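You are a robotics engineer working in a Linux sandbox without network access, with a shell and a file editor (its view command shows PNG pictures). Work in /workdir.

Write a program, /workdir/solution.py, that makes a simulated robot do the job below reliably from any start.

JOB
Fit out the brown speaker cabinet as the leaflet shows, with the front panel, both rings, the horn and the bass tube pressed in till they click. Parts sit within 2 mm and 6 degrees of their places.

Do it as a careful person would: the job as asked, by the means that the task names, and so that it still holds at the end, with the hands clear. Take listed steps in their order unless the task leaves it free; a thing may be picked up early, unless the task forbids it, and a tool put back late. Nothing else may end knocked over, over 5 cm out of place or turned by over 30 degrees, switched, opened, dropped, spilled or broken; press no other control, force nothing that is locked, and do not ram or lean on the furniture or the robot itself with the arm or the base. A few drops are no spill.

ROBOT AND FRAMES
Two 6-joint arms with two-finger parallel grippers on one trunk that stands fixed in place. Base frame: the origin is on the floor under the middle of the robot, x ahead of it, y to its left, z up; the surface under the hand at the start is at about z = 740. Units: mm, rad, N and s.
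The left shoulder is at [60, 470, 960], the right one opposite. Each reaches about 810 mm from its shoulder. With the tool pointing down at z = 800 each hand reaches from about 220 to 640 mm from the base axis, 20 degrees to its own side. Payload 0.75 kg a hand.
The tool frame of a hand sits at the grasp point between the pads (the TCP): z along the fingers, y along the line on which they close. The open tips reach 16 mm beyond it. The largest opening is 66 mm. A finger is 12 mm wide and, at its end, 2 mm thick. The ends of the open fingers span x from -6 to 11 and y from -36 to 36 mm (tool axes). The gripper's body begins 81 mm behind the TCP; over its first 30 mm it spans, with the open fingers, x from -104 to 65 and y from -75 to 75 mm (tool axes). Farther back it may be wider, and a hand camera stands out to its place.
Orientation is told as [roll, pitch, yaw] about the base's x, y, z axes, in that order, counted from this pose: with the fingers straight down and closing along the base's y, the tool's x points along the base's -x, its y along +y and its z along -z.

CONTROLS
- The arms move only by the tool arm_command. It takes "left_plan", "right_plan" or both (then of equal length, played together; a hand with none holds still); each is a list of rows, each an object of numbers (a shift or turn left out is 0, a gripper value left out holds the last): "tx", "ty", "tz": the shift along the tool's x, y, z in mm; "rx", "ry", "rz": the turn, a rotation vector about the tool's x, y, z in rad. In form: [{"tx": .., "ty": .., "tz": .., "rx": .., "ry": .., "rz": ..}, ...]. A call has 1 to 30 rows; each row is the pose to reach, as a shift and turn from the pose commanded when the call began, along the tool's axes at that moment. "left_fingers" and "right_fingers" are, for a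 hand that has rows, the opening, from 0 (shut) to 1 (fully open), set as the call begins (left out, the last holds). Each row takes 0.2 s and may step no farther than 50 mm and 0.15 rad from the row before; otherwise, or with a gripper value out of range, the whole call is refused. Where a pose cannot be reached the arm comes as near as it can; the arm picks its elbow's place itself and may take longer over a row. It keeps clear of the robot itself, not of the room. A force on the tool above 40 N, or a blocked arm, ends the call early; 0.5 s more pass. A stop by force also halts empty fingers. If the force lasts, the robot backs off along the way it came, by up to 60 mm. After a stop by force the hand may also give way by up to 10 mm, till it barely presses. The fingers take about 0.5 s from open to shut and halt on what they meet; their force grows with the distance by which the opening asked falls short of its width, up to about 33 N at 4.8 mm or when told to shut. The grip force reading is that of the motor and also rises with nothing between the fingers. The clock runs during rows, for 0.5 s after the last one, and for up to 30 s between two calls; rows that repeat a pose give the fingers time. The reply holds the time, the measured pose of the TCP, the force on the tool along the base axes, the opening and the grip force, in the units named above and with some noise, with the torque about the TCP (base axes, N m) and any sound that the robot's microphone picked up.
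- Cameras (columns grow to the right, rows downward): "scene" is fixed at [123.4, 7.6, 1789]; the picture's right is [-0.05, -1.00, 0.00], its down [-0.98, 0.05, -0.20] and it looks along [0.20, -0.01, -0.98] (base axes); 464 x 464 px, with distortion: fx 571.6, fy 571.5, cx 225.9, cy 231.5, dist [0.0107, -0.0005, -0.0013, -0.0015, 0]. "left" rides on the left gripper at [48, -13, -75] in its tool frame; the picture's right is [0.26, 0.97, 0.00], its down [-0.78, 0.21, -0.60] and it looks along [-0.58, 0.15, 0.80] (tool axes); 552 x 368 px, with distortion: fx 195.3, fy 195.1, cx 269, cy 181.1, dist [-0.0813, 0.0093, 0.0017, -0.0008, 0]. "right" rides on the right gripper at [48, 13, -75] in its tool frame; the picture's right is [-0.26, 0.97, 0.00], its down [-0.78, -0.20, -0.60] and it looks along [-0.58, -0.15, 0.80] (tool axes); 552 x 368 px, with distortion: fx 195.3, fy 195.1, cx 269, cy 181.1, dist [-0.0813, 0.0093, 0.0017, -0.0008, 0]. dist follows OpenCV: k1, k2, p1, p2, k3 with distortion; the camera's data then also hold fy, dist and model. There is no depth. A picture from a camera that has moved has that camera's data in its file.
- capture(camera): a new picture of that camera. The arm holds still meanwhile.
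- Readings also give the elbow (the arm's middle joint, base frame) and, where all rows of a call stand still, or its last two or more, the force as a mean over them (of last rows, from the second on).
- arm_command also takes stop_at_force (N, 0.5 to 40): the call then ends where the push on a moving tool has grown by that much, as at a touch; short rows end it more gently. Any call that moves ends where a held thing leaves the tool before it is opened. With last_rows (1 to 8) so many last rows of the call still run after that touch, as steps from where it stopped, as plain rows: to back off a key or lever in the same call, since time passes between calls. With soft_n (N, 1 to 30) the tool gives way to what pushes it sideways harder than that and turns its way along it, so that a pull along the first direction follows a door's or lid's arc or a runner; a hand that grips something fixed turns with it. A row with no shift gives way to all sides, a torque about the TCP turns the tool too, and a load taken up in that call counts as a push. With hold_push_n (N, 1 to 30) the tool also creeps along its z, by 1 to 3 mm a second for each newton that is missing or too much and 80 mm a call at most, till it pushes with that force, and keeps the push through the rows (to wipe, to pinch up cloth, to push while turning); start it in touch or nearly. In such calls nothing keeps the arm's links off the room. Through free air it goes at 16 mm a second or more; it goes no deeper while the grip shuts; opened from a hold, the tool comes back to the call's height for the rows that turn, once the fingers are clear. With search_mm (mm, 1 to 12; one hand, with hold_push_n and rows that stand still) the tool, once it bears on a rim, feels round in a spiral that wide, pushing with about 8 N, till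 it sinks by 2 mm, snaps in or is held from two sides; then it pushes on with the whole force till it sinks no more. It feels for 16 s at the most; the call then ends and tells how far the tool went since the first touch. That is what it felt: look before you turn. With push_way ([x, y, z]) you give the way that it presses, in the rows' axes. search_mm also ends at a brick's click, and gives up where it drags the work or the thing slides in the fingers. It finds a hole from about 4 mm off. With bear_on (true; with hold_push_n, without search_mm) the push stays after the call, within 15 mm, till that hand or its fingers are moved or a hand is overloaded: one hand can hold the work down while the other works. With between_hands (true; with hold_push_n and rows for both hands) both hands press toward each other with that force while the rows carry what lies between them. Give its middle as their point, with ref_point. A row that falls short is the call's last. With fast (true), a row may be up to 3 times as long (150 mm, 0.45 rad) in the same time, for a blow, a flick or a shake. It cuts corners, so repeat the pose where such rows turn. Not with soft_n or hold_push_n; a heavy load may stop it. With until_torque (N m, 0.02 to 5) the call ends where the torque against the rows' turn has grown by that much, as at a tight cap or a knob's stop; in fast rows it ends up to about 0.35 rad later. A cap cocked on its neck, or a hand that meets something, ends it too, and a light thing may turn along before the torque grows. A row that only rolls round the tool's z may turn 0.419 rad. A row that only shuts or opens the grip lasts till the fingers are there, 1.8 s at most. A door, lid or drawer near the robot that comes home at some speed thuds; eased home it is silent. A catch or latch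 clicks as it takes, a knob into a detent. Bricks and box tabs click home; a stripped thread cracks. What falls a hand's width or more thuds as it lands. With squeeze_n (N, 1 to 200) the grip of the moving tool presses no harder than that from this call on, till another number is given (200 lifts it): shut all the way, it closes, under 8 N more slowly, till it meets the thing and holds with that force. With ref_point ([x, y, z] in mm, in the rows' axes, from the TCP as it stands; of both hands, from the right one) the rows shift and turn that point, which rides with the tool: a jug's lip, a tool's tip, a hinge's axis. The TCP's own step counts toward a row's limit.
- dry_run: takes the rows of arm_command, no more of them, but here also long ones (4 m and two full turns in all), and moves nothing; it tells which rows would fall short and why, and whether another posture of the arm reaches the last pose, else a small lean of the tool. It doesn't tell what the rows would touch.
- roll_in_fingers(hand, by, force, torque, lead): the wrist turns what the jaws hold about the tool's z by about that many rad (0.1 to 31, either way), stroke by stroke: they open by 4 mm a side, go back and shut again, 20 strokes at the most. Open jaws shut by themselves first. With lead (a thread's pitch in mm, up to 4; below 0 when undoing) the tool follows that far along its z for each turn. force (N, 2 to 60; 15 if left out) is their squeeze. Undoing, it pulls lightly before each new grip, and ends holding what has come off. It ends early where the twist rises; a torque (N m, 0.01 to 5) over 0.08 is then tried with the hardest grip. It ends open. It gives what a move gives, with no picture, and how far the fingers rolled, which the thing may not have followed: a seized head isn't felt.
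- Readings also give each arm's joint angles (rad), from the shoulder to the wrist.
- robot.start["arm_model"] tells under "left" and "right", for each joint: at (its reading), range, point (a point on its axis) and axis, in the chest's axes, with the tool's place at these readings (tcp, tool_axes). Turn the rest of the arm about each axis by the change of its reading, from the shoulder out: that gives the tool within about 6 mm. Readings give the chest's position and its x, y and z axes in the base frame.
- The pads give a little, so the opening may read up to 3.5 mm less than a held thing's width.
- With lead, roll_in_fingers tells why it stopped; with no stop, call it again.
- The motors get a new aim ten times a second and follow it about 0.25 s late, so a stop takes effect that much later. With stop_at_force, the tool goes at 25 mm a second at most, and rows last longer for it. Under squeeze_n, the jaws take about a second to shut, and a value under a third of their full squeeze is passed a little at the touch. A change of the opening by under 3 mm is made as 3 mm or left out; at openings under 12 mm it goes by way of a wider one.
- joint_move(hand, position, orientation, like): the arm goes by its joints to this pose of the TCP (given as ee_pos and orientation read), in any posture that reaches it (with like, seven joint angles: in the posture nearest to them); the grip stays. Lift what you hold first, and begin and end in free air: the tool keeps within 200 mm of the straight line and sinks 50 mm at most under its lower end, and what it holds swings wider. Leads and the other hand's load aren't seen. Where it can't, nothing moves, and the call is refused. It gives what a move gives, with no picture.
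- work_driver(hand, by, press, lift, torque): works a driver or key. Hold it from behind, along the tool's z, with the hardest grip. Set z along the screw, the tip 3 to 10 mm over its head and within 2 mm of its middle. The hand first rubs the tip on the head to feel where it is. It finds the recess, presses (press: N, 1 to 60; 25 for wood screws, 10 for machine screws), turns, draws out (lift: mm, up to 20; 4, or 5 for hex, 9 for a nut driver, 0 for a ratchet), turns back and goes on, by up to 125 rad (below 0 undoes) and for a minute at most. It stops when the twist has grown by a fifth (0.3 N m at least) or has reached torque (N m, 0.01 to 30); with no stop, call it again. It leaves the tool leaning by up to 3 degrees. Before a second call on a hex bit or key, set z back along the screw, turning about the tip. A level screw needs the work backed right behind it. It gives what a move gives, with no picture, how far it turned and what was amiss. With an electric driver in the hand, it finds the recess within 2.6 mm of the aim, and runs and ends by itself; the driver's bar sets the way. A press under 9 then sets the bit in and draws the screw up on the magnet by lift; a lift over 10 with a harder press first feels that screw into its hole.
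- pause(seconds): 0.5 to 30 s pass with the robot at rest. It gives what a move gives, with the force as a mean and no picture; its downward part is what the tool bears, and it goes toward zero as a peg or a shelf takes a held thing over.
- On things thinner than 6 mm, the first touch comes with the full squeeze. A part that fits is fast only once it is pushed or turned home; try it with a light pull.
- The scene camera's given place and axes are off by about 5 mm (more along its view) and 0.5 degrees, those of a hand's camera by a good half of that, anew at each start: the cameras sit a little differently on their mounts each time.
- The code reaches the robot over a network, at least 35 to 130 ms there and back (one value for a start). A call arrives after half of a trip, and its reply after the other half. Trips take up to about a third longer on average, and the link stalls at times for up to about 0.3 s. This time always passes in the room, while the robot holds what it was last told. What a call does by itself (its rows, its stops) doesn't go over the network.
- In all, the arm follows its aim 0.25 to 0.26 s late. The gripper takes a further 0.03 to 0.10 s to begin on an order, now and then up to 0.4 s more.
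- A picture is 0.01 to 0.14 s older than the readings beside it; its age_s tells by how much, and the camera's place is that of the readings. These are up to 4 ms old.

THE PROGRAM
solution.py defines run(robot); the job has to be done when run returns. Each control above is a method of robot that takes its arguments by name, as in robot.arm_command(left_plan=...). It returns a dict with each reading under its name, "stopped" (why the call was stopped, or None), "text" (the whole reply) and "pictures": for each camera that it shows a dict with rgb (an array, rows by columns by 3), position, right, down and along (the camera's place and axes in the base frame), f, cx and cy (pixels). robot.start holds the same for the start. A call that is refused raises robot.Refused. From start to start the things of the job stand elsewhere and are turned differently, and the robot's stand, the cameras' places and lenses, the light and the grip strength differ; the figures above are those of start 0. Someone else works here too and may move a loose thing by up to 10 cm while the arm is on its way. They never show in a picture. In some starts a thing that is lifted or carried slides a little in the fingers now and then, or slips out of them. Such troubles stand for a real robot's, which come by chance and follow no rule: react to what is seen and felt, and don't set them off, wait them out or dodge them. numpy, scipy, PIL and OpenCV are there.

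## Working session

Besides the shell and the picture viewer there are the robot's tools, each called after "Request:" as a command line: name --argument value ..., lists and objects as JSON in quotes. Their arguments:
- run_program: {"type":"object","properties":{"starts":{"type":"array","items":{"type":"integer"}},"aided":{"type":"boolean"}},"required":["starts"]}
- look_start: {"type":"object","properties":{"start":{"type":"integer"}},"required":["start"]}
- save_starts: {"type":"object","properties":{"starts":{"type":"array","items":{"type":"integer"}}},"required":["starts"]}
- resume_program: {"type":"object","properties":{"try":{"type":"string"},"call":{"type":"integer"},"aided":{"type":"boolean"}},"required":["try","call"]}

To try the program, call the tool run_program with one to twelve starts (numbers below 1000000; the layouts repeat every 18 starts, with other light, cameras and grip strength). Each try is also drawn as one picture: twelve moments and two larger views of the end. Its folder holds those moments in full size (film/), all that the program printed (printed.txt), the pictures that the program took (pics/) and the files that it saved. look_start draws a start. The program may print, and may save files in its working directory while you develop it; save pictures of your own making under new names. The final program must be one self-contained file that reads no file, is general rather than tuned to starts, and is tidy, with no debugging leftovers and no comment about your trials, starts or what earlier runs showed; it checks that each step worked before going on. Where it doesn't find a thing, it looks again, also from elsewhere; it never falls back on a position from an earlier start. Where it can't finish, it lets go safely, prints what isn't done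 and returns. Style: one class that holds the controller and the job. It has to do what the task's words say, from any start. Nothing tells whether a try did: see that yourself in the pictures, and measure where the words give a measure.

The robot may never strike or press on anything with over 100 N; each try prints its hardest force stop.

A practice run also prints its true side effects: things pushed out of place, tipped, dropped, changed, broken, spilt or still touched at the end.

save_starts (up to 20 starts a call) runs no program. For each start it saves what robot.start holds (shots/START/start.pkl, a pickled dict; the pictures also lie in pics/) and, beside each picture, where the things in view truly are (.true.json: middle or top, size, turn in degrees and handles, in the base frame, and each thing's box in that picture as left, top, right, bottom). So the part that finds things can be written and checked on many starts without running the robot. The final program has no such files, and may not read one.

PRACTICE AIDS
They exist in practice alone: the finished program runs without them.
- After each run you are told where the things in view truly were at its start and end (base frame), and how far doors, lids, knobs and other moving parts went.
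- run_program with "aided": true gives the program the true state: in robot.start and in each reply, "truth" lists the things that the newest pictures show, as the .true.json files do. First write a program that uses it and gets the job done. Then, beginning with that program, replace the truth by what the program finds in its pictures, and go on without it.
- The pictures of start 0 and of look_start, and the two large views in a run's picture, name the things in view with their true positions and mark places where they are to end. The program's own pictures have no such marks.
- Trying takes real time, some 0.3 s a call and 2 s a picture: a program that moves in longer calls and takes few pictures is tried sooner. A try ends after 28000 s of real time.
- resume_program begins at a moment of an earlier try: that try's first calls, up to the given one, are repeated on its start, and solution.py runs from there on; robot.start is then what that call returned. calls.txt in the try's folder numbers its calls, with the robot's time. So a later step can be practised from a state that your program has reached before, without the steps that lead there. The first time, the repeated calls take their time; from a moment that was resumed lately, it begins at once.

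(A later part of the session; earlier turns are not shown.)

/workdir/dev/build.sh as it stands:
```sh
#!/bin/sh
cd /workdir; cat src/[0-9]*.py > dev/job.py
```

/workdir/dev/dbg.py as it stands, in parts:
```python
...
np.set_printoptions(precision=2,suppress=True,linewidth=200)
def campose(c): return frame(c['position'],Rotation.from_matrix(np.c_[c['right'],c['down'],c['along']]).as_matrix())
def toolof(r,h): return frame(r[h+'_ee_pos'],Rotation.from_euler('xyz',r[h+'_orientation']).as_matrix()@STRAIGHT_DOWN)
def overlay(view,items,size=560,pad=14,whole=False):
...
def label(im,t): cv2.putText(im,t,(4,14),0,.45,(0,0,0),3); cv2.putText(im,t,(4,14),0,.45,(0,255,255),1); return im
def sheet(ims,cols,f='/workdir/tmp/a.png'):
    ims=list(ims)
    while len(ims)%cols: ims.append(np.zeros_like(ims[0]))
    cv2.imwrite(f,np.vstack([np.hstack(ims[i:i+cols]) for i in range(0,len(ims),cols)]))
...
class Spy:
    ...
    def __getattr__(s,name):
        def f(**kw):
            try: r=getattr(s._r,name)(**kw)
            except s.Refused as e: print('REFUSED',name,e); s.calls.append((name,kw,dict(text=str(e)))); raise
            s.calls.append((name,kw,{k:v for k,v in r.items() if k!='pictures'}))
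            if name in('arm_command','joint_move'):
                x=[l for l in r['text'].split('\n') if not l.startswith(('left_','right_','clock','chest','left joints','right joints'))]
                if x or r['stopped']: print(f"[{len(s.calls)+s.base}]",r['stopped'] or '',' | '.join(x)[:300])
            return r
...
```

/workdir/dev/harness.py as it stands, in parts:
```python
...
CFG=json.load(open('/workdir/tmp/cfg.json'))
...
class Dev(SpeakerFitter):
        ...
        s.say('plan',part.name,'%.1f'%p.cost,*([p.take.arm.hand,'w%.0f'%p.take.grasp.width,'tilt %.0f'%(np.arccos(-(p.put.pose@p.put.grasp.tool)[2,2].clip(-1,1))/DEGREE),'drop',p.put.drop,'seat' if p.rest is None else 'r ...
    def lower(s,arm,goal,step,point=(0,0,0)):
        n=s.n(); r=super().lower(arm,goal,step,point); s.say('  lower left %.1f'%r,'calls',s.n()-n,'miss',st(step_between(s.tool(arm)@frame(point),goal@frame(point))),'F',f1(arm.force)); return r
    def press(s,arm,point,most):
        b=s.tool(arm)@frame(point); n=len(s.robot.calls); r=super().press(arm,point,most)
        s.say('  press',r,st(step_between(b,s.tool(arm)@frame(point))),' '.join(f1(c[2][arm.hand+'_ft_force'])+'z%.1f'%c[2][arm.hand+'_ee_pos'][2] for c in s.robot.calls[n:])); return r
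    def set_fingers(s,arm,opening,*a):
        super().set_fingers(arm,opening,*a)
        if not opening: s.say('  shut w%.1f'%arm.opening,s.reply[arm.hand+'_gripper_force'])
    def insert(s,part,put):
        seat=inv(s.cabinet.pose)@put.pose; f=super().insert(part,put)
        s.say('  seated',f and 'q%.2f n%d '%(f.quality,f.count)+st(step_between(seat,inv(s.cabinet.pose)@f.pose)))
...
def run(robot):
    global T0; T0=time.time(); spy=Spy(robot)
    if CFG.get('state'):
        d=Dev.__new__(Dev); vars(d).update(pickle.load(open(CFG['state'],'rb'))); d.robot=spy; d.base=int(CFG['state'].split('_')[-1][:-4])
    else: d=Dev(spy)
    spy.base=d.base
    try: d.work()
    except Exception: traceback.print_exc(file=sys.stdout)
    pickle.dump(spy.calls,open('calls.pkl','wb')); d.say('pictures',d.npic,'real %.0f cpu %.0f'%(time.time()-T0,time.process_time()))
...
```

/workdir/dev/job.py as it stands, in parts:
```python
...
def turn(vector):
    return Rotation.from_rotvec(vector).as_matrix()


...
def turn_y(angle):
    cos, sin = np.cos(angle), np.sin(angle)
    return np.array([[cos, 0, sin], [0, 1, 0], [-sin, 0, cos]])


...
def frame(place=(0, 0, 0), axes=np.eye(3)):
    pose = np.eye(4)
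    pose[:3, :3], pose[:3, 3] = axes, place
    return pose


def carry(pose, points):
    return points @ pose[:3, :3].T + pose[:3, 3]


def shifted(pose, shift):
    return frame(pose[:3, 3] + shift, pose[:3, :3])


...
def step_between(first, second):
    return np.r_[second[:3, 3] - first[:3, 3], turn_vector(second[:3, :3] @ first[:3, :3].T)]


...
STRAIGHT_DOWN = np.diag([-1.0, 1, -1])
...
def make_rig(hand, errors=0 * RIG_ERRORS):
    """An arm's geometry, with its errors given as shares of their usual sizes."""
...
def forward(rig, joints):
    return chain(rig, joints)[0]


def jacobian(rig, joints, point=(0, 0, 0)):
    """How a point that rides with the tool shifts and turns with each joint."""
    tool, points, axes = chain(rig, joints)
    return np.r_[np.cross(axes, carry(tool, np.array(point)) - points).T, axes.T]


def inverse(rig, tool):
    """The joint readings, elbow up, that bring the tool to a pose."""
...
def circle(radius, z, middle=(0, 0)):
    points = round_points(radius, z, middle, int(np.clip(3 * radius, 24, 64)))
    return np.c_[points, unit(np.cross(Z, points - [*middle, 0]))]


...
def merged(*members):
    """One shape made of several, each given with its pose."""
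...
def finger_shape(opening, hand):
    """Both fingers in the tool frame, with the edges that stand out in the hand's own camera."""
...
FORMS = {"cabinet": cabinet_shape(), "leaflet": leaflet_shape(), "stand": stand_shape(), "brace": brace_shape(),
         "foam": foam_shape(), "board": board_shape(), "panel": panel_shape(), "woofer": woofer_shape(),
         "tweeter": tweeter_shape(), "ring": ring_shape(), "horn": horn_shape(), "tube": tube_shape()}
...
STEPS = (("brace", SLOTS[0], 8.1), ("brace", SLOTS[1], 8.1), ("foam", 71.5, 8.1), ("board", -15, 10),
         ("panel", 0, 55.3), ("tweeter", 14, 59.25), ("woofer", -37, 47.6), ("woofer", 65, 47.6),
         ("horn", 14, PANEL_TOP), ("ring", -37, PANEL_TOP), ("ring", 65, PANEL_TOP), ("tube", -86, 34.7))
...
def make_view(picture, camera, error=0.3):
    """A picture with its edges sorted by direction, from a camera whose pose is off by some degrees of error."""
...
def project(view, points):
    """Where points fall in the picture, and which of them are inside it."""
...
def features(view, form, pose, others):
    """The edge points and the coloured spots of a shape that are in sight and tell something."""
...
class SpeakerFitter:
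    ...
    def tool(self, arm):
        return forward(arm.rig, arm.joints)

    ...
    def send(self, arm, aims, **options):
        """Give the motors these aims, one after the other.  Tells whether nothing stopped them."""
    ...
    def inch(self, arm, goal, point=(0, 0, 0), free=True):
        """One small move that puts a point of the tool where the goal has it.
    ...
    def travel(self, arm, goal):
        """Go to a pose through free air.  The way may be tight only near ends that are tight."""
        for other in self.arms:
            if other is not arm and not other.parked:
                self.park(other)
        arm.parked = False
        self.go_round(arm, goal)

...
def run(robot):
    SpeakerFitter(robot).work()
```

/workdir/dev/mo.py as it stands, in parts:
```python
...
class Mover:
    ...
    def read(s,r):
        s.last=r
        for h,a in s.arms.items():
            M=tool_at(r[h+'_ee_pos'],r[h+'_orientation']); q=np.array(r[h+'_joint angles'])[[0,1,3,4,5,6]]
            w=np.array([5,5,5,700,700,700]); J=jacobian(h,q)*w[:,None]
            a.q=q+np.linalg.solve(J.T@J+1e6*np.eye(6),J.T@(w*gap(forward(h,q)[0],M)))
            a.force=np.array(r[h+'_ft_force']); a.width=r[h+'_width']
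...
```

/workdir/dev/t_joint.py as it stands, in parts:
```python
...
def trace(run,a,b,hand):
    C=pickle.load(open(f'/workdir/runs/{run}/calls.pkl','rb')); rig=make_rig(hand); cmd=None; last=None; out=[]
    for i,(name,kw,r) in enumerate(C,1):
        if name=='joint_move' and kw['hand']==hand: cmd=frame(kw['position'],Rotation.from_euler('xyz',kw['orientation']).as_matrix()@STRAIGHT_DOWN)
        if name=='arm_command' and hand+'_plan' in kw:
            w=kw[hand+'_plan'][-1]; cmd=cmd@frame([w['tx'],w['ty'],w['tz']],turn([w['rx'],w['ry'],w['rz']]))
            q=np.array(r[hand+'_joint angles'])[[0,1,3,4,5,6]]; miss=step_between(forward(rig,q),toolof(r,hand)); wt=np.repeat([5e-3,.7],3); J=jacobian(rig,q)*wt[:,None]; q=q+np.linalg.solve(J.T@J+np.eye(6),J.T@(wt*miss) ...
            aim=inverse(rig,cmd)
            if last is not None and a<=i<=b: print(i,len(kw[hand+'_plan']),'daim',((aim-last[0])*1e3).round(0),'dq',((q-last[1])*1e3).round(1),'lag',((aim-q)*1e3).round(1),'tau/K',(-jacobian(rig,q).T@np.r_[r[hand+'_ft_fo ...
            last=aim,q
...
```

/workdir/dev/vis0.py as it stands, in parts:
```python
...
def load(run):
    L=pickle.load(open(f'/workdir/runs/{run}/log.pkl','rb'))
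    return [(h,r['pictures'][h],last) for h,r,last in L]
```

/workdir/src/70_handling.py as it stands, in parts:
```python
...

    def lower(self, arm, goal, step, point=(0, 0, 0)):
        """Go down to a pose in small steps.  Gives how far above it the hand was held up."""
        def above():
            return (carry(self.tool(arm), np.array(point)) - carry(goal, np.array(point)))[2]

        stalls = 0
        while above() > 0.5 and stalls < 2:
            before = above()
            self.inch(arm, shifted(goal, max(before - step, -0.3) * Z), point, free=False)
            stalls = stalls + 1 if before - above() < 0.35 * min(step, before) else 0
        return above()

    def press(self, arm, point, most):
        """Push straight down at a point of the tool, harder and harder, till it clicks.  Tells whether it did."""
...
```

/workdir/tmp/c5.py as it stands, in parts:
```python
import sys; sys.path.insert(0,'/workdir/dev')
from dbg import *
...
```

```bash
cd /workdir/dev; cat > ../tmp/c6.py <<'E'
import sys; sys.path.insert(0,'/workdir/dev')
from dbg import *
def rows(run,hand):
    C=pickle.load(open(f'/workdir/runs/{run}/calls.pkl','rb')); rig=make_rig(hand); cmd=None; last=None; out=[]
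    for i,(name,kw,r) in enumerate(C,1):
        if name=='joint_move' and kw['hand']==hand: cmd=frame(kw['position'],Rotation.from_euler('xyz',kw['orientation']).as_matrix()@STRAIGHT_DOWN)
        if name=='arm_command' and hand+'_plan' in kw:
            w=kw[hand+'_plan'][-1]; cmd=cmd@frame([w['tx'],w['ty'],w['tz']],turn([w['rx'],w['ry'],w['rz']]))
            q=np.array(r[hand+'_joint angles'])[[0,1,3,4,5,6]]; miss=step_between(forward(rig,q),toolof(r,hand)); wt=np.repeat([5e-3,.7],3); J=jacobian(rig,q)*wt[:,None]; q=q+np.linalg.solve(J.T@J+np.eye(6),J.T@(wt*miss))
            aim=inverse(rig,cmd)
            if last is not None and len(kw[hand+'_plan'])==1 and hand+'_fingers' not in kw: out.append(np.r_[aim-last[0],q-last[1],last[0]-last[1],aim-q]*1e3)
            last=aim,q
    return np.array(out).reshape(-1,24)
A=np.vstack([rows(f'020_start{s}',h) for s in(36,38,40,44) for h in('left','right')]); A=A[np.abs(A[:,:6]).max(1)<60]; print(len(A))
da,dq,l0,l1=A[:,:6],A[:,6:12],A[:,12:18],A[:,18:]
def reg(y,Xs,names):
    Xm=np.c_[np.array(Xs).T,np.ones(len(y))]; c=np.linalg.lstsq(Xm,y,rcond=None)[0]; print('sd',y.std().round(2),'->',(y-Xm@c).std().round(2),dict(zip(names+['1'],c.round(2).tolist())))
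k=np.abs(da[:,4])<1
print('dq5 (no aim change)',k.sum())
reg(dq[k,4],[l0[k,4]],['l05'])
reg(dq[k,4],[l0[k,4],da[k,1],da[k,2]],['l05','da2','da3'])
reg(dq[k,4],[l0[k,4],dq[k,1],dq[k,2]],['l05','dq2','dq3'])
reg(dq[k,4],[l0[k,4],da[k,1],da[k,2],dq[k,1],dq[k,2]],['l05','da2','da3','dq2','dq3'])
reg(l1[:,4],[l0[:,4],l1[:,1],l1[:,2],dq[:,1],dq[:,2],da[:,4]],['l05','l2','l3','dq2','dq3','da5'])
for j in(0,1,2):
    e=l0[:,j]+da[:,j]; o=np.argsort(e); print('joint',j,' '.join(f'{a:.0f}:{b:.0f}' for a,b in zip(e[o][::2],dq[o,j][::2])))
E
python3 ../tmp/c6.py
```

```text
184
dq5 (no aim change) 151
sd 4.64 -> 3.76 {'l05': 0.64, '1': -0.57}
sd 4.64 -> 3.49 {'l05': 0.61, 'da2': -0.07, 'da3': -0.11, '1': -0.63}
sd 4.64 -> 3.0 {'l05': 0.56, 'dq2': -0.18, 'dq3': -0.38, '1': -0.46}
sd 4.64 -> 2.86 {'l05': 0.45, 'da2': -0.05, 'da3': 0.04, 'dq2': -0.09, 'dq3': -0.44, '1': -0.37}
sd 4.66 -> 2.68 {'l05': 0.47, 'l2': 0.04, 'l3': -0.21, 'dq2': 0.07, 'dq3': 0.42, 'da5': 0.28, '1': -1.11}
joint 0 -10:-3 -8:-2 -8:-3 -7:-2 -7:-0 -7:-1 -7:-0 -7:-1 -7:-1 -6:-1 -6:-0 -6:-0 -6:-0 -6:-1 -6:-3 -6:-1 -6:-0 -6:-0 -6:-0 -6:0 -6:0 -6:-1 -5:-0 -5:1 -3:1 -2:0 -1:0 -1:0 -1:0 -1:-0 -0:-0 -0:-0 -0:-0 -0:-0 -0:-0 -0:1 -0:0 -0:-0 -0:-0 -0:0 -0:-0 -0:0 -0:-0 0:-0 0:0 0:0 0:0 0:0 0:-1 0:-0 0:-0 0:-0 0:1 0:0 1:0 1:0 1:0 1:-0 1:-0 1:1 1:-0 1:0 1:-1 2:0 5:-0 5:-1 5:2 5:0 5:2 6:0 6:0 6:0 6:1 6:0 6:0 6:-0 6:0 6:1 6:0 6:0 6:0 6:0 7:2 7:3 7:1 7:0 7:1 7:5 8:2 8:3 8:1 8:3
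joint 1 -49:-15 -44:-6 -43:-8 -43:-7 -43:0 -42:-2 -41:-1 -41:0 -40:-1 -40:-5 -39:-0 -38:-1 -38:-4 -38:-5 -38:-0 -37:-2 -37:-1 -36:-1 -36:-1 -36:-2 -35:-0 -34:1 -34:0 -33:0 -33:0 -32:-1 -32:-1 -31:-1 -31:-0 -30:-0 -30:-0 -29:-0 -28:-0 -27:0 -27:0 -25:-1 -24:0 -24:-0 -21:1 -19:0 -18:0 -17:0 -17:2 -16:0 -14:-0 -12:-1 -11:5 -9:0 -9:2 -8:0 -8:1 -8:-1 -8:3 -7:0 -7:1 -7:-0 -6:5 -6:1 -5:7 -5:2 -5:3 -5:10 -5:3 -5:9 -4:2 -4:2 -4:2 -4:4 -4:4 -3:6 -3:0 -3:-0 -3:4 -2:7 -1:5 -1:4 -1:8 -1:4 -0:5 -0:6 0:7 0:10 0:11 1:6 2:7 2:10 2:11 3:12 4:11 4:11 6:8 8:17
joint 2 -51:-25 -44:-11 -38:-17 -35:-17 -33:-16 -30:-2 -29:-11 -26:-12 -24:-0 -24:-4 -23:-9 -23:-9 -23:-1 -23:-4 -23:-6 -22:-11 -22:-4 -22:-6 -22:0 -22:-2 -22:-1 -21:-2 -21:-0 -21:-6 -21:-2 -20:-9 -20:-2 -20:-1 -20:0 -19:-0 -19:-9 -19:-6 -19:-1 -19:-0 -18:-1 -18:2 -18:-1 -18:-1 -17:2 -17:1 -17:1 -16:-1 -15:-3 -13:-1 -11:2 -11:1 -11:1 -10:0 -10:-1 -9:-1 -9:-1 -5:0 -4:-1 -4:0 -4:1 -3:1 -3:8 -3:1 -2:0 -1:3 -1:7 -1:3 -1:2 -0:0 -0:4 0:8 0:2 0:5 0:8 1:12 1:7 2:4 2:8 3:1 4:5 4:7 5:11 5:9 7:11 8:7 8:9 9:5 10:23 10:4 10:13 11:9 12:7 12:10 13:7 14:11 16:16 23:28
```

```bash
cd /workdir; python3 - <<'E'
p='/workdir/src/70_handling.py'; s=open(p).read()
a=s.index('    def lower('); b=s.index('    def press(')
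s=s[:a]+'''    def lower(self, arm, goal, step, point=(0, 0, 0)):
        """Go down to a pose in small steps.  Gives how far above it the hand was held up."""
        def above():
            return (carry(self.tool(arm), np.array(point)) - carry(goal, np.array(point)))[2]

        behind = 0
        while above() > 0.7 and behind < 6:
            height = max(above() - step, 0)
            self.inch(arm, shifted(goal, (height - behind) * Z), point, free=False)
            behind = behind + 2 if above() - height > 0.6 * min(step, above()) else 0
        return above()

'''+s[b:]
open(p,'w').write(s)
p='/workdir/dev/harness.py'; s=open(p).read()
s=s.replace("""    if CFG.get('state'):
""","""    if isinstance(CFG.get('state'),dict): CFG['state']=CFG['state'].get(os.getcwd().split('start')[-1].split('_')[0])
    if CFG.get('state'):
""")
open(p,'w').write(s)
E
cat > dev/cfg.py <<'E'
"""cfg.py until [run:call ...] [exp.py]"""
import sys,json
c={'until':int(sys.argv[1]),'state':{a.split(':')[0].split('start')[1]:'/workdir/runs/%s/state_%s.pkl'%tuple(a.split(':')) for a in sys.argv[2:] if ':' in a}}
for a in sys.argv[2:]:
    if a.endswith('.py'): c['exp']='/workdir/'+a
json.dump(c,open('/workdir/tmp/cfg.json','w'))
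E
sh dev/build.sh; python3 dev/cfg.py 12 020_start36:120 020_start40:127
```

```text
(no output)
```

Request:
resume_program --try "020_start36" --call 120 --aided true

```text
start 36: the program ran to its end; ended at 403 s after 155 calls; force stops 0; side effects: none; picture: runs/022_start36/film.png
truly, at the start (base frame, mm): brown speaker cabinet middle [386.0, 9.0, 771.0], turned -84.0 degrees; green crossover board middle [288.0, 217.0, 751.0], turned -8.0 degrees; foam block middle [556.0, 309.0, 758.0], turned 2.0 degrees; cabinet brace middle [467.0, 205.0, 768.0], turned -94.0 degrees; cabinet brace middle [515.0, 202.0, 768.0], turned -94.0 degrees; woofer middle [290.0, -226.0, 756.0], turned -108.0 degrees; woofer middle [402.0, -222.0, 756.0], turned 99.0 degrees; tweeter middle [311.0, -343.0, 752.0], turned -127.0 degrees; grey front panel middle [386.0, -129.0, 748.0], turned -94.0 degrees; silver trim ring middle [305.0, 117.0, 745.0], turned -148.0 degrees; silver trim ring middle [397.0, 107.0, 745.0], turned -86.0 degrees; red tweeter horn middle [471.0, 109.0, 747.0], turned -95.0 degrees; black bass tube middle [380.0, 209.0, 754.0], turned 141.0 degrees; brace stand middle [491.0, 204.0, 748.0], turned -94.0 degrees; black heat sink middle [375.0, 395.0, 758.0], turned -82.0 degrees; red fuse middle [310.0, 445.0, 756.0], turned -90.0 degrees
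truly, at the end (base frame, mm): brown speaker cabinet middle [385.0, 17.0, 771.0], turned -82.0 degrees; green crossover board middle [288.0, 217.0, 751.0], turned -8.0 degrees; foam block middle [558.0, 311.0, 758.0], turned 2.0 degrees; cabinet brace middle [320.0, 6.0, 771.0], turned -81.0 degrees; cabinet brace middle [419.0, 21.0, 771.0], turned -82.0 degrees; woofer middle [290.0, -226.0, 756.0], turned -108.0 degrees; woofer middle [402.0, -222.0, 756.0], turned 99.0 degrees; tweeter middle [311.0, -343.0, 752.0], turned -127.0 degrees; grey front panel middle [386.0, -129.0, 748.0], turned -94.0 degrees; silver trim ring middle [305.0, 117.0, 745.0], turned -148.0 degrees; silver trim ring middle [397.0, 107.0, 745.0], turned -86.0 degrees; red tweeter horn middle [471.0, 109.0, 747.0], turned -95.0 degrees; black bass tube middle [380.0, 209.0, 754.0], turned 141.0 degrees; brace stand middle [490.0, 204.0, 748.0], turned -94.0 degrees; black heat sink middle [375.0, 395.0, 758.0], turned -82.0 degrees; black keypad middle [418.0, -545.0, 783.0], turned -90.0 degrees
58.0] y2.0 t0 z[740.0, 776.0]
 213   337s   sight foam  q0.83 n126 [0.4 0.3 -0.3][-0.2 -0.6 0.2] T[556.0 309.0 758.0] y2.0 t0 z[740.0, 776.0]
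 218   342s   lower left 0.2 calls 3 miss [-2.0 0.0 -0.2][0.3 -0.2 0.1] F [-4.3 0.8 0.6]
 221   345s   shut w31.0 8.3
Trying again: the fingers missed the foam.
 222   346s plan foam 9.0 left w38 tilt 12 drop 7 seat (1s)
 225   351s   sight foam  q0.90 n121 [-1.1 -0.7 -0.2][0.1 0.6 0.3] T[555.0 309.0 758.0] y2.0 t0 z[740.0, 776.0]
 227   353s   sight foam  q0.74 n126 [0.5 0.0 0.4][-0.2 -0.3 0.2] T[555.0 309.0 758.0] y2.0 t0 z[740.0, 776.0]
 235   360s   lower left -1.1 calls 3 miss [0.6 -0.4 1.1][-0.2 -0.3 0.4] F [0.3 0.7 2.1]
 241   366s   shut w31.0 7.5
Trying again: the fingers missed the foam.
 242   367s plan foam 9.0 left w38 tilt 12 drop 7 seat (1s)
 245   372s   sight foam  q0.92 n120 [0.4 2.8 -0.8][0.2 0.3 0.1] T[556.0 311.0 758.0] y2.0 t0 z[740.0, 776.0]
 247   374s   sight foam  q0.80 n127 [-0.2 -0.1 1.0][-0.0 -0.5 -0.4] T[556.0 311.0 758.0] y2.0 t0 z[740.0, 776.0]
 255   381s   lower left 0.3 calls 3 miss [0.0 -0.5 -0.3][0.3 0.2 -0.2] F [0.0 0.5 0.5]
 261   387s   shut w32.7 5.0
Trying again: the fingers missed the foam.
 262   388s plan foam 9.0 left w38 tilt 12 drop 7 seat (1s)
 265   393s   sight foam  q0.93 n119 [0.7 1.7 -0.9][0.1 0.4 0.7] T[556.0 313.0 758.0] y3.0 t0 z[740.0, 776.0]
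 267   395s   sight foam  q0.80 n127 [-0.5 -0.1 0.9][-0.1 -0.3 -0.4] T[556.0 313.0 758.0] y3.0 t0 z[740.0, 776.0]
 271   399s   lower left -0.5 calls 3 miss [-0.4 0.7 0.5][-0.1 -0.0 -0.3] F [-3.6 1.9 2.0]
 274   402s   shut w32.0 3.3
Traceback (most recent call last):
  File "/workdir/dev/harness.py", line 75, in run
    try: d.work()
         ~~~~~~^^
  File "/workdir/dev/harness.py", line 62, in work
    s.save(f'{s.done} {STEPS[s.done][0]}'); s.fit_part(*STEPS[s.done]); s.done+=1
                                            ~~~~~~~~~~^^^^^^^^^^^^^^^^
  File "/workdir/dev/job.py", line 1510, in fit_part
    if self.keep_trying(4, self.carry_once, name, frame((u, 0, z))):
       ~~~~~~~~~~~~~~~~^^^^^^^^^^^^^^^^^^^^^^^^^^^^^^^^^^^^^^^^^^^^
  File "/workdir/dev/job.py", line 1487, in keep_trying
    return action(*arguments)
  File "/workdir/dev/job.py", line 1501, in carry_once
    self.pick(part, plan.take)
    ~~~~~~~~~^^^^^^^^^^^^^^^^^
  File "/workdir/dev/job.py", line 1422, in pick
    raise Trouble(f"the fingers missed the {part.name}")
job.Trouble: the fingers missed the foam
 275   403s pictures 51 real 166 cpu 12
```

```bash
cd /workdir; cat runs/022_start36/printed.txt | cut -c1-260
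```

```text
 120   244s STATE 1 brace real 0 cpu 1
 120   244s plan brace 3.7 left w6 tilt 6 drop 0 seat (0s)
 123   250s   sight brace  q0.79 n130 [-0.5 0.1 -0.3][-0.2 0.3 -0.4] T[514.0 202.0 768.0] y-94.0 t0 z[745.0, 792.0]
 125   252s   sight brace  q0.83 n111 [-0.0 0.1 1.4][-0.2 -0.3 0.1] T[514.0 202.0 768.0] y-94.0 t0 z[745.0, 792.0]
 133   259s   lower left -1.0 calls 3 miss [-0.2 0.3 1.0][-0.2 -0.3 0.0] F [-3.5 2.1 1.4]
 137   263s   shut w5.0 33.4
 139   265s   load q0.81 n101 chg [-0.6 -0.0 1.0][0.6 -0.6 0.5] w5.0 T[514.0 202.0 793.0] y-94.0 t0 z[770.0, 817.0]
 141   269s   sight cabinet  q0.80 n977 [0.6 0.2 -0.2][0.0 0.1 -0.1] T[386.0 9.0 771.0] y-84.0 t0 z[740.0, 802.0]
 141   269s   load q0.76 n103 chg [0.6 0.1 1.6][-0.0 1.0 0.2] w5.0 T[419.0 13.0 853.0] y-84.0 t1 z[829.0, 878.0]
 148   276s   sight cabinet  q0.81 n906 [-0.2 -0.1 -0.4][0.0 0.0 0.0] T[386.0 9.0 771.0] y-84.0 t0 z[740.0, 802.0]
 148   276s   load q0.81 n105 chg [-0.7 0.2 0.8][-0.2 -0.5 0.1] w5.0 T[421.0 12.0 832.0] y-84.0 t0 z[809.0, 856.0]
 154   280s   sight cabinet  q0.82 n855 [-0.3 -0.3 0.4][-0.1 0.0 0.0] T[386.0 9.0 771.0] y-84.0 t0 z[740.0, 802.0]
 154   280s   load q0.72 n102 chg [-0.1 0.2 1.5][-0.1 0.3 0.1] w5.0 T[420.0 14.0 830.0] y-84.0 t1 z[806.0, 853.0]
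 160   285s   sight cabinet  q0.82 n888 [0.1 0.2 0.2][0.1 -0.0 -0.0] T[386.0 9.0 771.0] y-84.0 t0 z[740.0, 802.0]
 160   285s   load q0.77 n103 chg [-0.2 0.0 0.4][0.1 -0.1 0.1] w5.0 T[420.0 14.0 833.0] y-84.0 t0 z[809.0, 856.0]
 163   288s   lower left 0.2 calls 3 miss [0.9 0.6 -0.2][0.0 0.0 0.5] F [2.2 -4.4 8.4]
 169   292s   sight cabinet  q0.77 n819 [-0.2 0.1 -0.4][0.1 -0.0 0.0] T[386.0 9.0 771.0] y-84.0 t0 z[740.0, 802.0]
 169   292s   load q0.74 n99 chg [2.9 -0.3 0.0][1.1 4.8 -0.2] w5.0 T[419.0 15.0 823.0] y-84.0 t5 z[797.0, 849.0]
 175   297s   sight cabinet  q0.79 n807 [0.1 0.7 0.4][-0.1 -0.1 0.4] T[385.0 10.0 771.0] y-84.0 t0 z[740.0, 802.0]
 175   297s   load q0.69 n106 chg [-1.5 0.1 -0.6][-0.7 -1.7 1.4] w5.0 T[419.0 14.0 822.0] y-84.0 t1 z[798.0, 846.0]
 181   302s   sight cabinet  q0.81 n830 [-0.4 2.9 0.1][0.0 -0.0 1.2] T[385.0 13.0 771.0] y-83.0 t0 z[740.0, 802.0]
 181   302s   load q0.75 n105 chg [1.7 -0.1 0.3][0.6 1.8 -1.4] w5.0 T[420.0 16.0 822.0] y-82.0 t2 z[797.0, 846.0]
 187   307s   sight cabinet  q0.79 n808 [-0.0 2.2 -0.5][-0.0 0.0 0.7] T[385.0 15.0 771.0] y-82.0 t0 z[740.0, 802.0]
 187   307s   load q0.69 n105 chg [-0.0 0.1 0.6][0.1 0.0 -0.1] w5.0 T[418.0 20.0 823.0] y-82.0 t0 z[799.0, 846.0]
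 204   321s   lower left -2.3 calls 17 miss [-0.9 0.3 2.3][-0.2 -0.2 0.2] F [-1.2 0.8 0.6]
 207   325s   sight cabinet  q0.80 n754 [-0.1 0.9 0.3][-0.1 -0.1 0.4] T[385.0 17.0 771.0] y-82.0 t0 z[740.0, 802.0]
 207   325s   seated q0.99 n49 [-0.1 -0.0 -0.1][-0.2 -0.1 0.2]
 207   325s STATE 2 foam real 102 cpu 5
 207   325s plan foam 9.0 left w38 tilt 12 drop 7 seat (1s)
 211   335s   sight foam  q0.91 n119 [-0.7 -0.1 0.0][0.0 -0.6 -0.8] T[556.0 309.0 758.0] y2.0 t0 z[740.0, 776.0]
 213   337s   sight foam  q0.83 n126 [0.4 0.3 -0.3][-0.2 -0.6 0.2] T[556.0 309.0 758.0] y2.0 t0 z[740.0, 776.0]
 218   342s   lower left 0.2 calls 3 miss [-2.0 0.0 -0.2][0.3 -0.2 0.1] F [-4.3 0.8 0.6]
 221   345s   shut w31.0 8.3
Trying again: the fingers missed the foam.
 222   346s plan foam 9.0 left w38 tilt 12 drop 7 seat (1s)
 225   351s   sight foam  q0.90 n121 [-1.1 -0.7 -0.2][0.1 0.6 0.3] T[555.0 309.0 758.0] y2.0 t0 z[740.0, 776.0]
 227   353s   sight foam  q0.74 n126 [0.5 0.0 0.4][-0.2 -0.3 0.2] T[555.0 309.0 758.0] y2.0 t0 z[740.0, 776.0]
 235   360s   lower left -1.1 calls 3 miss [0.6 -0.4 1.1][-0.2 -0.3 0.4] F [0.3 0.7 2.1]
 241   366s   shut w31.0 7.5
Trying again: the fingers missed the foam.
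 242   367s plan foam 9.0 left w38 tilt 12 drop 7 seat (1s)
 245   372s   sight foam  q0.92 n120 [0.4 2.8 -0.8][0.2 0.3 0.1] T[556.0 311.0 758.0] y2.0 t0 z[740.0, 776.0]
 247   374s   sight foam  q0.80 n127 [-0.2 -0.1 1.0][-0.0 -0.5 -0.4] T[556.0 311.0 758.0] y2.0 t0 z[740.0, 776.0]
 255   381s   lower left 0.3 calls 3 miss [0.0 -0.5 -0.3][0.3 0.2 -0.2] F [0.0 0.5 0.5]
 261   387s   shut w32.7 5.0
Trying again: the fingers missed the foam.
 262   388s plan foam 9.0 left w38 tilt 12 drop 7 seat (1s)
 265   393s   sight foam  q0.93 n119 [0.7 1.7 -0.9][0.1 0.4 0.7] T[556.0 313.0 758.0] y3.0 t0 z[740.0, 776.0]
 267   395s   sight foam  q0.80 n127 [-0.5 -0.1 0.9][-0.1 -0.3 -0.4] T[556.0 313.0 758.0] y3.0 t0 z[740.0, 776.0]
 271   399s   lower left -0.5 calls 3 miss [-0.4 0.7 0.5][-0.1 -0.0 -0.3] F [-3.6 1.9 2.0]
 274   402s   shut w32.0 3.3
Traceback (most recent call last):
  File "/workdir/dev/harness.py", line 75, in run
    try: d.work()
         ~~~~~~^^
  File "/workdir/dev/harness.py", line 62, in work
    s.save(f'{s.done} {STEPS[s.done][0]}'); s.fit_part(*STEPS[s.done]); s.done+=1
                                            ~~~~~~~~~~^^^^^^^^^^^^^^^^
  File "/workdir/dev/job.py", line 1510, in fit_part
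    if self.keep_trying(4, self.carry_once, name, frame((u, 0, z))):
       ~~~~~~~~~~~~~~~~^^^^^^^^^^^^^^^^^^^^^^^^^^^^^^^^^^^^^^^^^^^^
  File "/workdir/dev/job.py", line 1487, in keep_trying
    return action(*arguments)
  File "/workdir/dev/job.py", line 1501, in carry_once
    self.pick(part, plan.take)
    ~~~~~~~~~^^^^^^^^^^^^^^^^^
  File "/workdir/dev/job.py", line 1422, in pick
    raise Trouble(f"the fingers missed the {part.name}")
job.Trouble: the fingers missed the foam
 275   403s pictures 51 real 166 cpu 12
```

```bash
cd /workdir; cat > dev/show.py <<'E'
from dbg import *
import sys
def load(run,n):
    d=pickle.load(open(f'/workdir/runs/{run}/v{n}.pkl','rb')); f,fy,cx,cy=d['lens']
    v=make_view(dict(rgb=np.load(f'/workdir/runs/{run}/v{n}.npy'),f=f,fy=fy,cx=cx,cy=cy,dist=d['dist']),d['camera']); v.blockers=[(finger_shape(round(d['opening'],1),d['hand']),d['tool'])]
    cab=merged((FORMS['cabinet'],frame()),*[(FORMS[a],frame((u,0,z))) for a,u,z in STEPS[:d['seated']]])
    T=[Record(name=a,pose=p,form=cab if a=='cabinet' else FORMS[a]) for a,p in d['things'] if p is not None]
    held=min([t for t in T if t.name==d['load']],key=lambda t:norm((t.pose-d['tool'])[:3,3])) if d['load'] else None
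    return Record(view=v,things=T,held=held,others=lambda t:[(o.form,o.pose) for o in T if o is not t],**{k:d[k] for k in('tool','opening','truth','hand','seated')})
def zoom(v,centre,r,size=500,items=()):
    c=project(v,centre)[0]; r=r*v.lens[0]/norm(centre-v.camera[:3,3]); lo=c-r; sc=size/(2*r)
    im=cv2.warpAffine((255*np.clip(v.image[:,:,::-1]/235.,0,1)**.65).astype(np.uint8),np.array([[sc,0,-lo[0]*sc],[0,sc,-lo[1]*sc]]),(size,size),flags=cv2.INTER_CUBIC)
    for (form,pose,others),col in zip(items,[(0,255,0),(255,0,255),(255,255,0)]*4):
        e,p=features(v,form,pose,others)
        for u in project(v,carry(pose,e[:,:3]))[0]: cv2.circle(im,tuple(np.round((u-lo)*sc*16).astype(int)),14,col,-1,cv2.LINE_AA,4)
    return im
if __name__=='__main__':
    ims=[]; R=float(os.environ.get('R',60)) if (os:=__import__('os')) else 0
    for a in sys.argv[1:]:
        if 'start' in a: run=a; continue
        raw=a.endswith('r'); n=int(a.rstrip('r')); d=load(run,n); cab=d.things[0]
        items=[] if raw else [(t.form,t.pose,d.others(t)) for t in ([d.held] if d.held else [])+[cab]]
        ims.append(label(zoom(d.view,carry(d.tool,np.array([0,0,28.])),R,460,items),f'{run[4:]} {n}'))
    sheet(ims,min(len(ims),3)); print('drawn')
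E
cd dev; python3 show.py 022_start36 139 139r 160 160r 169r 175r
```

```text
drawn
```

View /workdir/tmp/a.png

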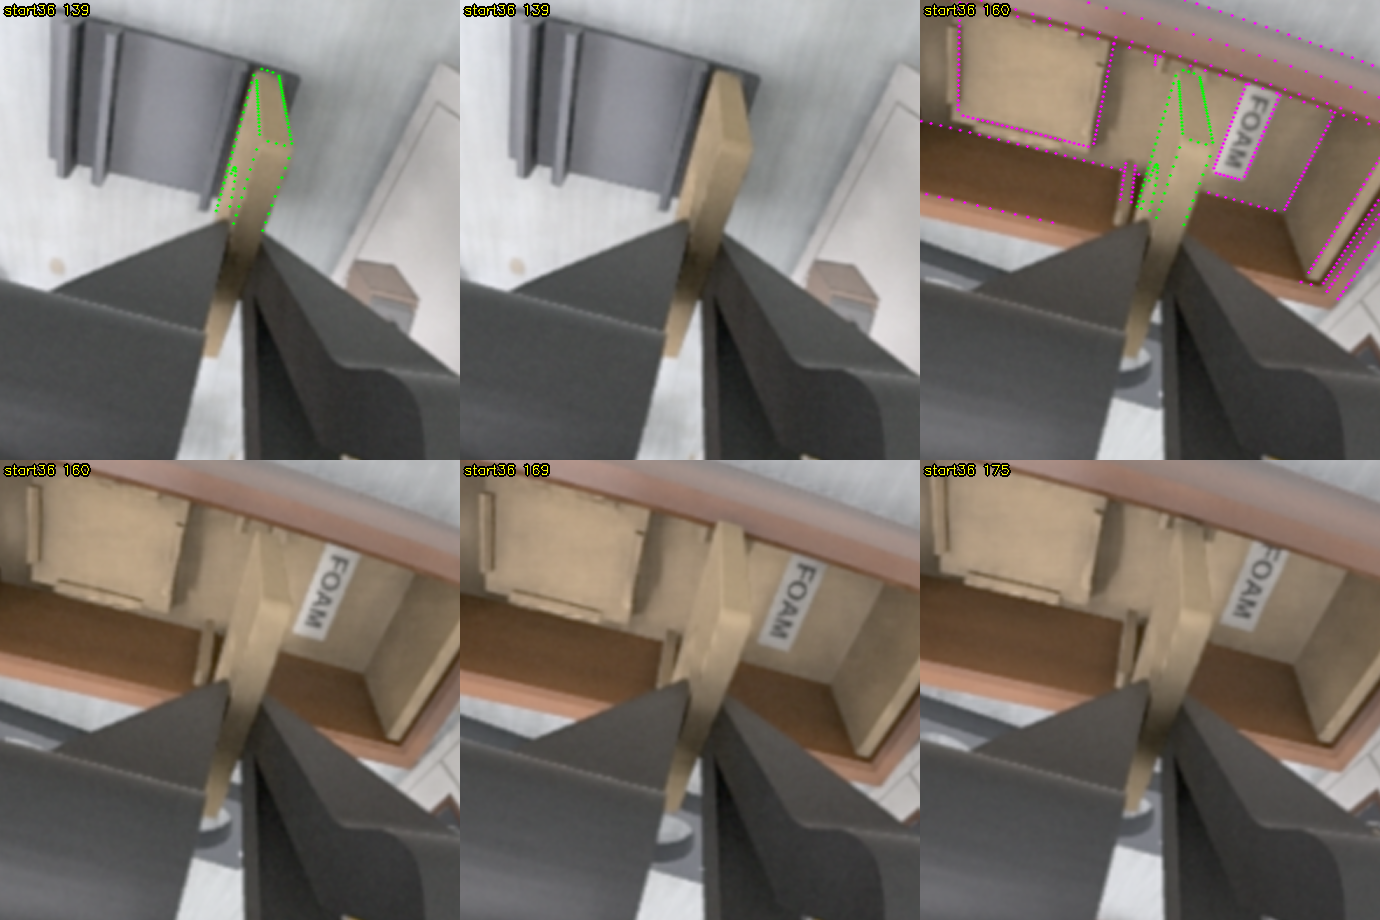

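```bash
cd /workdir; cat > tmp/e2.py <<'E'
def work(s):
    arm=s.arms[0]; np.set_printoptions(precision=1,suppress=True)
    s.travel(arm,frame([420,-100,900],turn_y(-0.3)@STRAIGHT_DOWN)); a0=arm.joints+arm.sag; q0=arm.joints
    def go(tag,d,n,hold=0):
        s.send(arm,[*np.linspace(arm.aim,a0+np.array(d)*1e-3,n+1)[1:],*[a0+np.array(d)*1e-3]*hold]); print(tag,n,d,' '.join('%5.1f'%v for v in (arm.joints-q0)*1e3))
    for n,hold in ((1,0),(1,3),(6,0)):
        for k in range(6): go('el',[0,0,20*(-1)**k,0,0,0],n,hold)
    for n,hold in ((1,0),(6,0)):
        for k in range(6): go('sh',[0,22*(-1)**k,0,0,0,0],n,hold)
    for k in range(6): go('wr',[0,0,0,0,12*(-1)**k,0],1)
    for k in [*range(0,31,3),*range(27,-31,-3)]: go('el',[0,0,k,0,0,0],1)
    for k in [*range(0,31,3),*range(27,-31,-3)]: go('sh',[0,k,0,0,0,0],1)
    for k in [*range(0,16,3),*range(12,-16,-3)]: go('wr',[0,0,0,0,k,0],1)
Dev.work=work
E
python3 dev/cfg.py 1 020_start40:64 tmp/e2.py
```

```text
(no output)
```

Request:
resume_program --try "020_start40" --call 64

```text
start 40: the program ran to its end; ended at 300 s after 119 calls; force stops 0; side effects: none; picture: runs/023_start40/film.png
truly, at the start (base frame, mm): brown speaker cabinet middle [408.0, -143.0, 771.0], turned -93.0 degrees; green crossover board middle [298.0, 31.0, 751.0], turned -49.0 degrees; foam block middle [535.0, 155.0, 758.0], turned -144.0 degrees; cabinet brace middle [477.0, 61.0, 768.0], turned -99.0 degrees; cabinet brace middle [524.0, 53.0, 768.0], turned -99.0 degrees; woofer middle [293.0, -350.0, 756.0], turned 70.0 degrees; woofer middle [519.0, -353.0, 756.0], turned -142.0 degrees; tweeter middle [326.0, -419.0, 752.0], turned 106.0 degrees; grey front panel middle [429.0, -266.0, 748.0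], turned -88.0 degrees; silver trim ring middle [322.0, -45.0, 745.0], turned -94.0 degrees; silver trim ring middle [421.0, -33.0, 745.0], turned 65.0 degrees; red tweeter horn middle [518.0, -40.0, 747.0], turned 96.0 degrees; black bass tube middle [395.0, 80.0, 754.0], turned -109.0 degrees; brace stand middle [500.0, 57.0, 748.0], turned -99.0 degrees; black heat sink middle [375.0, 245.0, 758.0], turned -82.0 degrees; red fuse middle [310.0, 295.0, 756.0], turned -90.0 degrees
truly, at the end (base frame, mm): brown speaker cabinet middle [408.0, -143.0, 771.0], turned -93.0 degrees; green crossover board middle [298.0, 31.0, 751.0], turned -49.0 degrees; foam block middle [535.0, 155.0, 758.0], turned -144.0 degrees; cabinet brace middle [477.0, 61.0, 768.0], turned -99.0 degrees; cabinet brace middle [524.0, 53.0, 768.0], turned -99.0 degrees; woofer middle [293.0, -350.0, 756.0], turned 70.0 degrees; woofer middle [519.0, -353.0, 756.0], turned -142.0 degrees; tweeter middle [326.0, -419.0, 752.0], turned 106.0 degrees; grey front panel middle [429.0, -266.0, 748.0], turned -88.0 degrees; silver trim ring middle [322.0, -45.0, 745.0], turned -94.0 degrees; silver trim ring middle [421.0, -33.0, 745.0], turned 65.0 degrees; red tweeter horn middle [518.0, -40.0, 747.0], turned 96.0 degrees; black bass tube middle [395.0, 80.0, 754.0], turned -109.0 degrees; speaker leaflet middle [631.0, -120.0, 887.0], turned -90.0 degrees; brace stand middle [500.0, 57.0, 748.0], turned -99.0 degrees; mixer chassis middle [375.0, 580.0, 764.0], turned -90.0 degrees
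  -5.5   0.5   6.0   2.4
sh 1 [0, 21, 0, 0, 0, 0]   0.2  11.3  -5.4   0.7   6.5  -0.9
sh 1 [0, 24, 0, 0, 0, 0]   0.0  14.1  -5.1   0.7   4.5  -0.7
sh 1 [0, 27, 0, 0, 0, 0]   0.3  16.4  -4.8   0.4   4.9  -1.1
sh 1 [0, 30, 0, 0, 0, 0]   0.2  18.1  -3.9   0.5   3.9  -1.0
sh 1 [0, 27, 0, 0, 0, 0]   0.1  19.5  -3.5   0.7   7.7  -0.9
sh 1 [0, 24, 0, 0, 0, 0]   0.0  19.6  -3.5   5.3   9.3  -1.0
sh 1 [0, 21, 0, 0, 0, 0]   0.5  19.3  -3.4   5.6  14.5  -1.0
sh 1 [0, 18, 0, 0, 0, 0]   0.3  19.9  -4.3   5.8   5.6  -4.4
sh 1 [0, 15, 0, 0, 0, 0]  -0.0  19.7  -4.1   7.2   7.0  -7.0
sh 1 [0, 12, 0, 0, 0, 0]  -0.0  19.7  -4.2   7.3   6.2  -7.7
sh 1 [0, 9, 0, 0, 0, 0]   0.0  19.4  -3.8   7.1   7.7  -7.6
sh 1 [0, 6, 0, 0, 0, 0]  -0.0  19.4  -4.3   7.3   6.4  -7.7
sh 1 [0, 3, 0, 0, 0, 0]  -0.1  19.3  -4.2   7.4   4.4  -7.8
sh 1 [0, 0, 0, 0, 0, 0]  -0.1  18.6  -4.3   7.3  11.4  -7.8
sh 1 [0, -3, 0, 0, 0, 0]  -0.3  16.1  -5.4   5.4   6.2  -7.8
sh 1 [0, -6, 0, 0, 0, 0]  -0.3  15.7  -5.0   5.5   7.9  -7.8
sh 1 [0, -9, 0, 0, 0, 0]  -0.0  13.2  -5.7   5.3  13.1  -7.9
sh 1 [0, -12, 0, 0, 0, 0]  -0.0   7.3  -5.2   7.4   9.4  -7.7
sh 1 [0, -15, 0, 0, 0, 0]  -0.1   5.3  -6.4   5.6   5.9  -7.6
sh 1 [0, -18, 0, 0, 0, 0]  -0.3   0.6  -5.7   5.6   5.7  -8.0
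sh 1 [0, -21, 0, 0, 0, 0]  -0.1  -0.0  -5.9   5.6   9.3  -8.0
sh 1 [0, -24, 0, 0, 0, 0]  -0.6  -5.3  -6.0   4.5   5.9  -7.7
sh 1 [0, -27, 0, 0, 0, 0]  -0.7  -5.8  -5.6   4.2   7.5  -7.7
sh 1 [0, -30, 0, 0, 0, 0]  -0.4  -6.3  -5.7   4.2  11.3  -7.7
wr 1 [0, 0, 0, 0, 0, 0]  -0.5  -6.4  -5.4   4.4   0.3  -7.8
wr 1 [0, 0, 0, 0, 3, 0]  -0.5  -5.0  -5.6   4.3  11.4  -6.6
wr 1 [0, 0, 0, 0, 6, 0]  -0.3  -4.8  -5.5   4.0  11.3  -5.2
wr 1 [0, 0, 0, 0, 9, 0]  -0.7  -4.8  -5.3   4.4  11.3  -5.3
wr 1 [0, 0, 0, 0, 12, 0]  -0.7  -4.7  -5.1   4.4  11.3  -5.3
wr 1 [0, 0, 0, 0, 15, 0]  -0.5  -4.8  -4.8   3.9  22.2  -4.8
wr 1 [0, 0, 0, 0, 12, 0]  -0.5  -3.0  -5.7   4.4  25.2  -4.9
wr 1 [0, 0, 0, 0, 9, 0]  -0.5  -2.9  -5.3   5.5  18.4  -5.3
wr 1 [0, 0, 0, 0, 6, 0]  -0.6  -2.8  -5.4   5.4  18.3  -5.3
wr 1 [0, 0, 0, 0, 3, 0]  -0.7  -1.4  -5.9   5.8  16.4  -4.7
wr 1 [0, 0, 0, 0, 0, 0]  -1.1  -1.4  -6.5   7.6  16.2  -4.9
wr 1 [0, 0, 0, 0, -3, 0]  -0.8  -1.3  -6.3   7.3   4.6  -5.1
wr 1 [0, 0, 0, 0, -6, 0]  -0.9  -1.2  -6.6   7.3   4.5  -5.1
wr 1 [0, 0, 0, 0, -9, 0]  -0.9  -0.2  -8.1   7.3   6.4  -5.1
wr 1 [0, 0, 0, 0, -12, 0]  -1.2  -0.3  -8.5   7.4  -6.6  -5.3
wr 1 [0, 0, 0, 0, -15, 0]  -1.2  -0.1  -8.5   7.4  -6.7  -5.3
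 183   300s pictures 22 real 98 cpu 1
```

```bash
cd /workdir; head -90 runs/023_start40/printed.txt | sed 's/, 0//g; s/0, //g'
```

```text
el 1 [20]   0.0  -0.1   7.9   0.4   2.4  -0.1
el 1 [-20]  -0.2   0.2 -10.8   4.1   2.2   0.1
el 1 [20]  -0.3   0.6  10.9   1.8   2.6  -0.2
el 1 [-20]   0.0   0.7 -12.4   5.6   4.5   0.5
el 1 [20]   0.1   0.5  12.4   2.4   1.9   0.6
el 1 [-20]  -0.1   0.2 -19.6   5.0  11.3  -0.0
el 1 [20]   0.1   0.3  14.2   4.5   4.4  -3.0
el 1 [-20]  -0.3   1.0 -15.3   5.4   4.4  -3.1
el 1 [20]  -0.4   1.6   6.8   3.6   7.1  -3.4
el 1 [-20]   0.1   1.5 -17.7   7.6   6.5  -2.8
el 1 [20]  -0.1   1.5  14.6   4.4   3.8  -2.9
el 1 [-20]  -0.2   1.7  -5.4   4.2  -2.4  -3.0
el 6 [20]  -0.2   1.4  14.3   5.2   0.2  -3.1
el 6 [-20]  -0.4   1.8 -17.2   3.9   7.8  -3.3
el 6 [20]  -0.1   1.9  12.1   2.4   2.1  -2.7
el 6 [-20]  -0.6   1.8  -9.9   4.1   3.2  -2.8
el 6 [20]  -0.3   1.9  11.8   3.9   0.1  -3.1
el 6 [-20]  -0.3   1.7 -12.2   5.2   4.8  -2.8
sh 1 [22]  -0.2  19.7  -6.4   5.6   4.8  -2.7
sh 1 [-22]  -0.4   0.8  -6.7   1.8   6.1  -1.5
sh 1 [22]  -0.2  19.6  -6.0   2.3   2.3  -0.8
sh 1 [-22]  -0.1   1.4  -5.8   2.3   0.3  -1.1
sh 1 [22]  -0.3  17.0  -5.8   6.9   6.3  -1.1
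sh 1 [-22]  -0.5  -0.1  -1.8   2.0  -0.7   2.3
sh 6 [22]  -0.6  17.5  -1.2   2.1   3.0   2.0
sh 6 [-22]  -0.2   0.5  -1.4   5.5   5.8  -3.0
sh 6 [22]  -0.4  16.6  -1.6   3.8  -0.1  -3.0
sh 6 [-22]  -0.5   0.0  -1.7   4.3   2.1  -3.0
sh 6 [22]  -0.8  15.5  -1.5   4.1   0.7  -3.2
sh 6 [-22]  -0.5   1.9  -2.1   2.0   3.9  -1.2
wr 1 [12]  -0.2   2.2  -1.8   0.4   9.5  -0.8
wr 1 [-12]  -0.9   1.7  -2.1   3.7  -6.6  -1.3
wr 1 [12]  -0.8   1.7  -1.8   4.5  11.0  -3.0
wr 1 [-12]  -0.6   2.0  -2.6   4.7  -2.2  -3.0
wr 1 [12]  -0.9   2.6  -3.0   4.8   9.4  -3.1
wr 1 [-12]  -0.9   2.3  -3.2   4.4  -4.8  -3.1
el 1 [0]  -1.0   2.3  -3.2   4.6  -2.6  -3.1
el 1 [3]  -1.4   1.9  -1.7   4.1  -2.6  -3.1
el 1 [6]  -1.4   1.9  -1.5   4.1  -0.7  -3.7
el 1 [9]  -0.8   2.1   6.9   2.4  -1.3  -3.3
el 1 [12]  -1.0   2.0   7.2   2.5   0.2  -3.3
el 1 [15]  -0.8   2.5   8.6   7.0   1.9  -3.3
el 1 [18]  -0.8   2.1  12.2   4.4   3.7  -3.2
el 1 [21]  -0.8   2.2  17.6   4.4  -0.6  -3.5
el 1 [24]  -1.0   2.4  17.6   4.3   6.2  -3.2
el 1 [27]  -0.6   2.1  23.6   2.7   1.1  -3.1
el 1 [30]  -0.8   2.1  28.7   2.5  -2.3  -3.4
el 1 [27]  -0.8   2.0  28.8   2.3  -0.5  -3.3
el 1 [24]  -0.8   2.2  28.6   2.5   4.3  -2.8
el 1 [21]  -0.9   2.0  28.4   2.7   3.9  -2.9
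el 1 [18]  -0.8   2.5  21.5   2.6   6.2  -3.2
el 1 [15]  -0.7   2.4  21.3   2.3   5.7  -3.2
el 1 [12]  -0.9   2.7  14.2   2.2   8.8  -3.4
el 1 [9]  -1.1   2.1  14.5   2.4   7.3  -3.5
el 1 [6]  -0.3   2.7   8.8   2.5   9.7  -3.0
el 1 [3]  -0.3   2.0   5.3   2.0  11.0  -3.2
el 1 [0]  -0.2   2.0  -2.1   2.0  13.1  -3.1
el 1 [-3]  -0.3   2.6  -6.2   2.4  11.8  -2.8
el 1 [-6]  -0.3   2.6  -6.7   2.2  10.9  -2.7
el 1 [-9]  -0.3   2.3 -10.2   1.9  13.2  -3.0
el 1 [-12]  -0.5   2.7 -12.1   2.3  13.2  -2.9
el 1 [-15]  -0.1   2.5 -15.9   2.4  13.9  -3.1
el 1 [-18]  -0.1   2.6 -20.4   2.5  16.2  -2.8
el 1 [-21]  -0.0   2.7 -22.2   2.3  16.0  -2.9
el 1 [-24]  -0.5   2.6 -22.6   1.9   4.2   0.2
el 1 [-27]  -0.4   2.5 -22.7   2.0   4.1   0.3
el 1 [-30]  -0.0   2.8 -25.7   2.1   6.8   0.2
sh 1 [0]  -0.1   2.4 -10.6   2.1   6.1  -0.0
sh 1 [3]  -0.4   2.1  -9.1   2.3   6.9  -0.1
sh 1 [6]  -0.3   2.5  -8.3   2.1   7.3   0.1
sh 1 [9]   0.1   3.2  -6.0   0.5   4.4   2.0
sh 1 [12]  -0.1   5.3  -5.5   0.6  11.3   2.1
sh 1 [15]  -0.2   7.5  -5.5   0.8  11.2   2.2
sh 1 [18]  -0.0   7.7  -5.5   0.5   6.0   2.4
sh 1 [21]   0.2  11.3  -5.4   0.7   6.5  -0.9
sh 1 [24]   0.0  14.1  -5.1   0.7   4.5  -0.7
sh 1 [27]   0.3  16.4  -4.8   0.4   4.9  -1.1
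sh 1 [30]   0.2  18.1  -3.9   0.5   3.9  -1.0
sh 1 [27]   0.1  19.5  -3.5   0.7   7.7  -0.9
sh 1 [24]   0.0  19.6  -3.5   5.3   9.3  -1.0
sh 1 [21]   0.5  19.3  -3.4   5.6  14.5  -1.0
sh 1 [18]   0.3  19.9  -4.3   5.8   5.6  -4.4
sh 1 [15]  -0.0  19.7  -4.1   7.2   7.0  -7.0
sh 1 [12]  -0.0  19.7  -4.2   7.3   6.2  -7.7
sh 1 [9]   0.0  19.4  -3.8   7.1   7.7  -7.6
sh 1 [6]  -0.0  19.4  -4.3   7.3   6.4  -7.7
sh 1 [3]  -0.1  19.3  -4.2   7.4   4.4  -7.8
sh 1 [0]  -0.1  18.6  -4.3   7.3  11.4  -7.8
sh 1 [-3]  -0.3  16.1  -5.4   5.4   6.2  -7.8
sh 1 [-6]  -0.3  15.7  -5.0   5.5   7.9  -7.8
```

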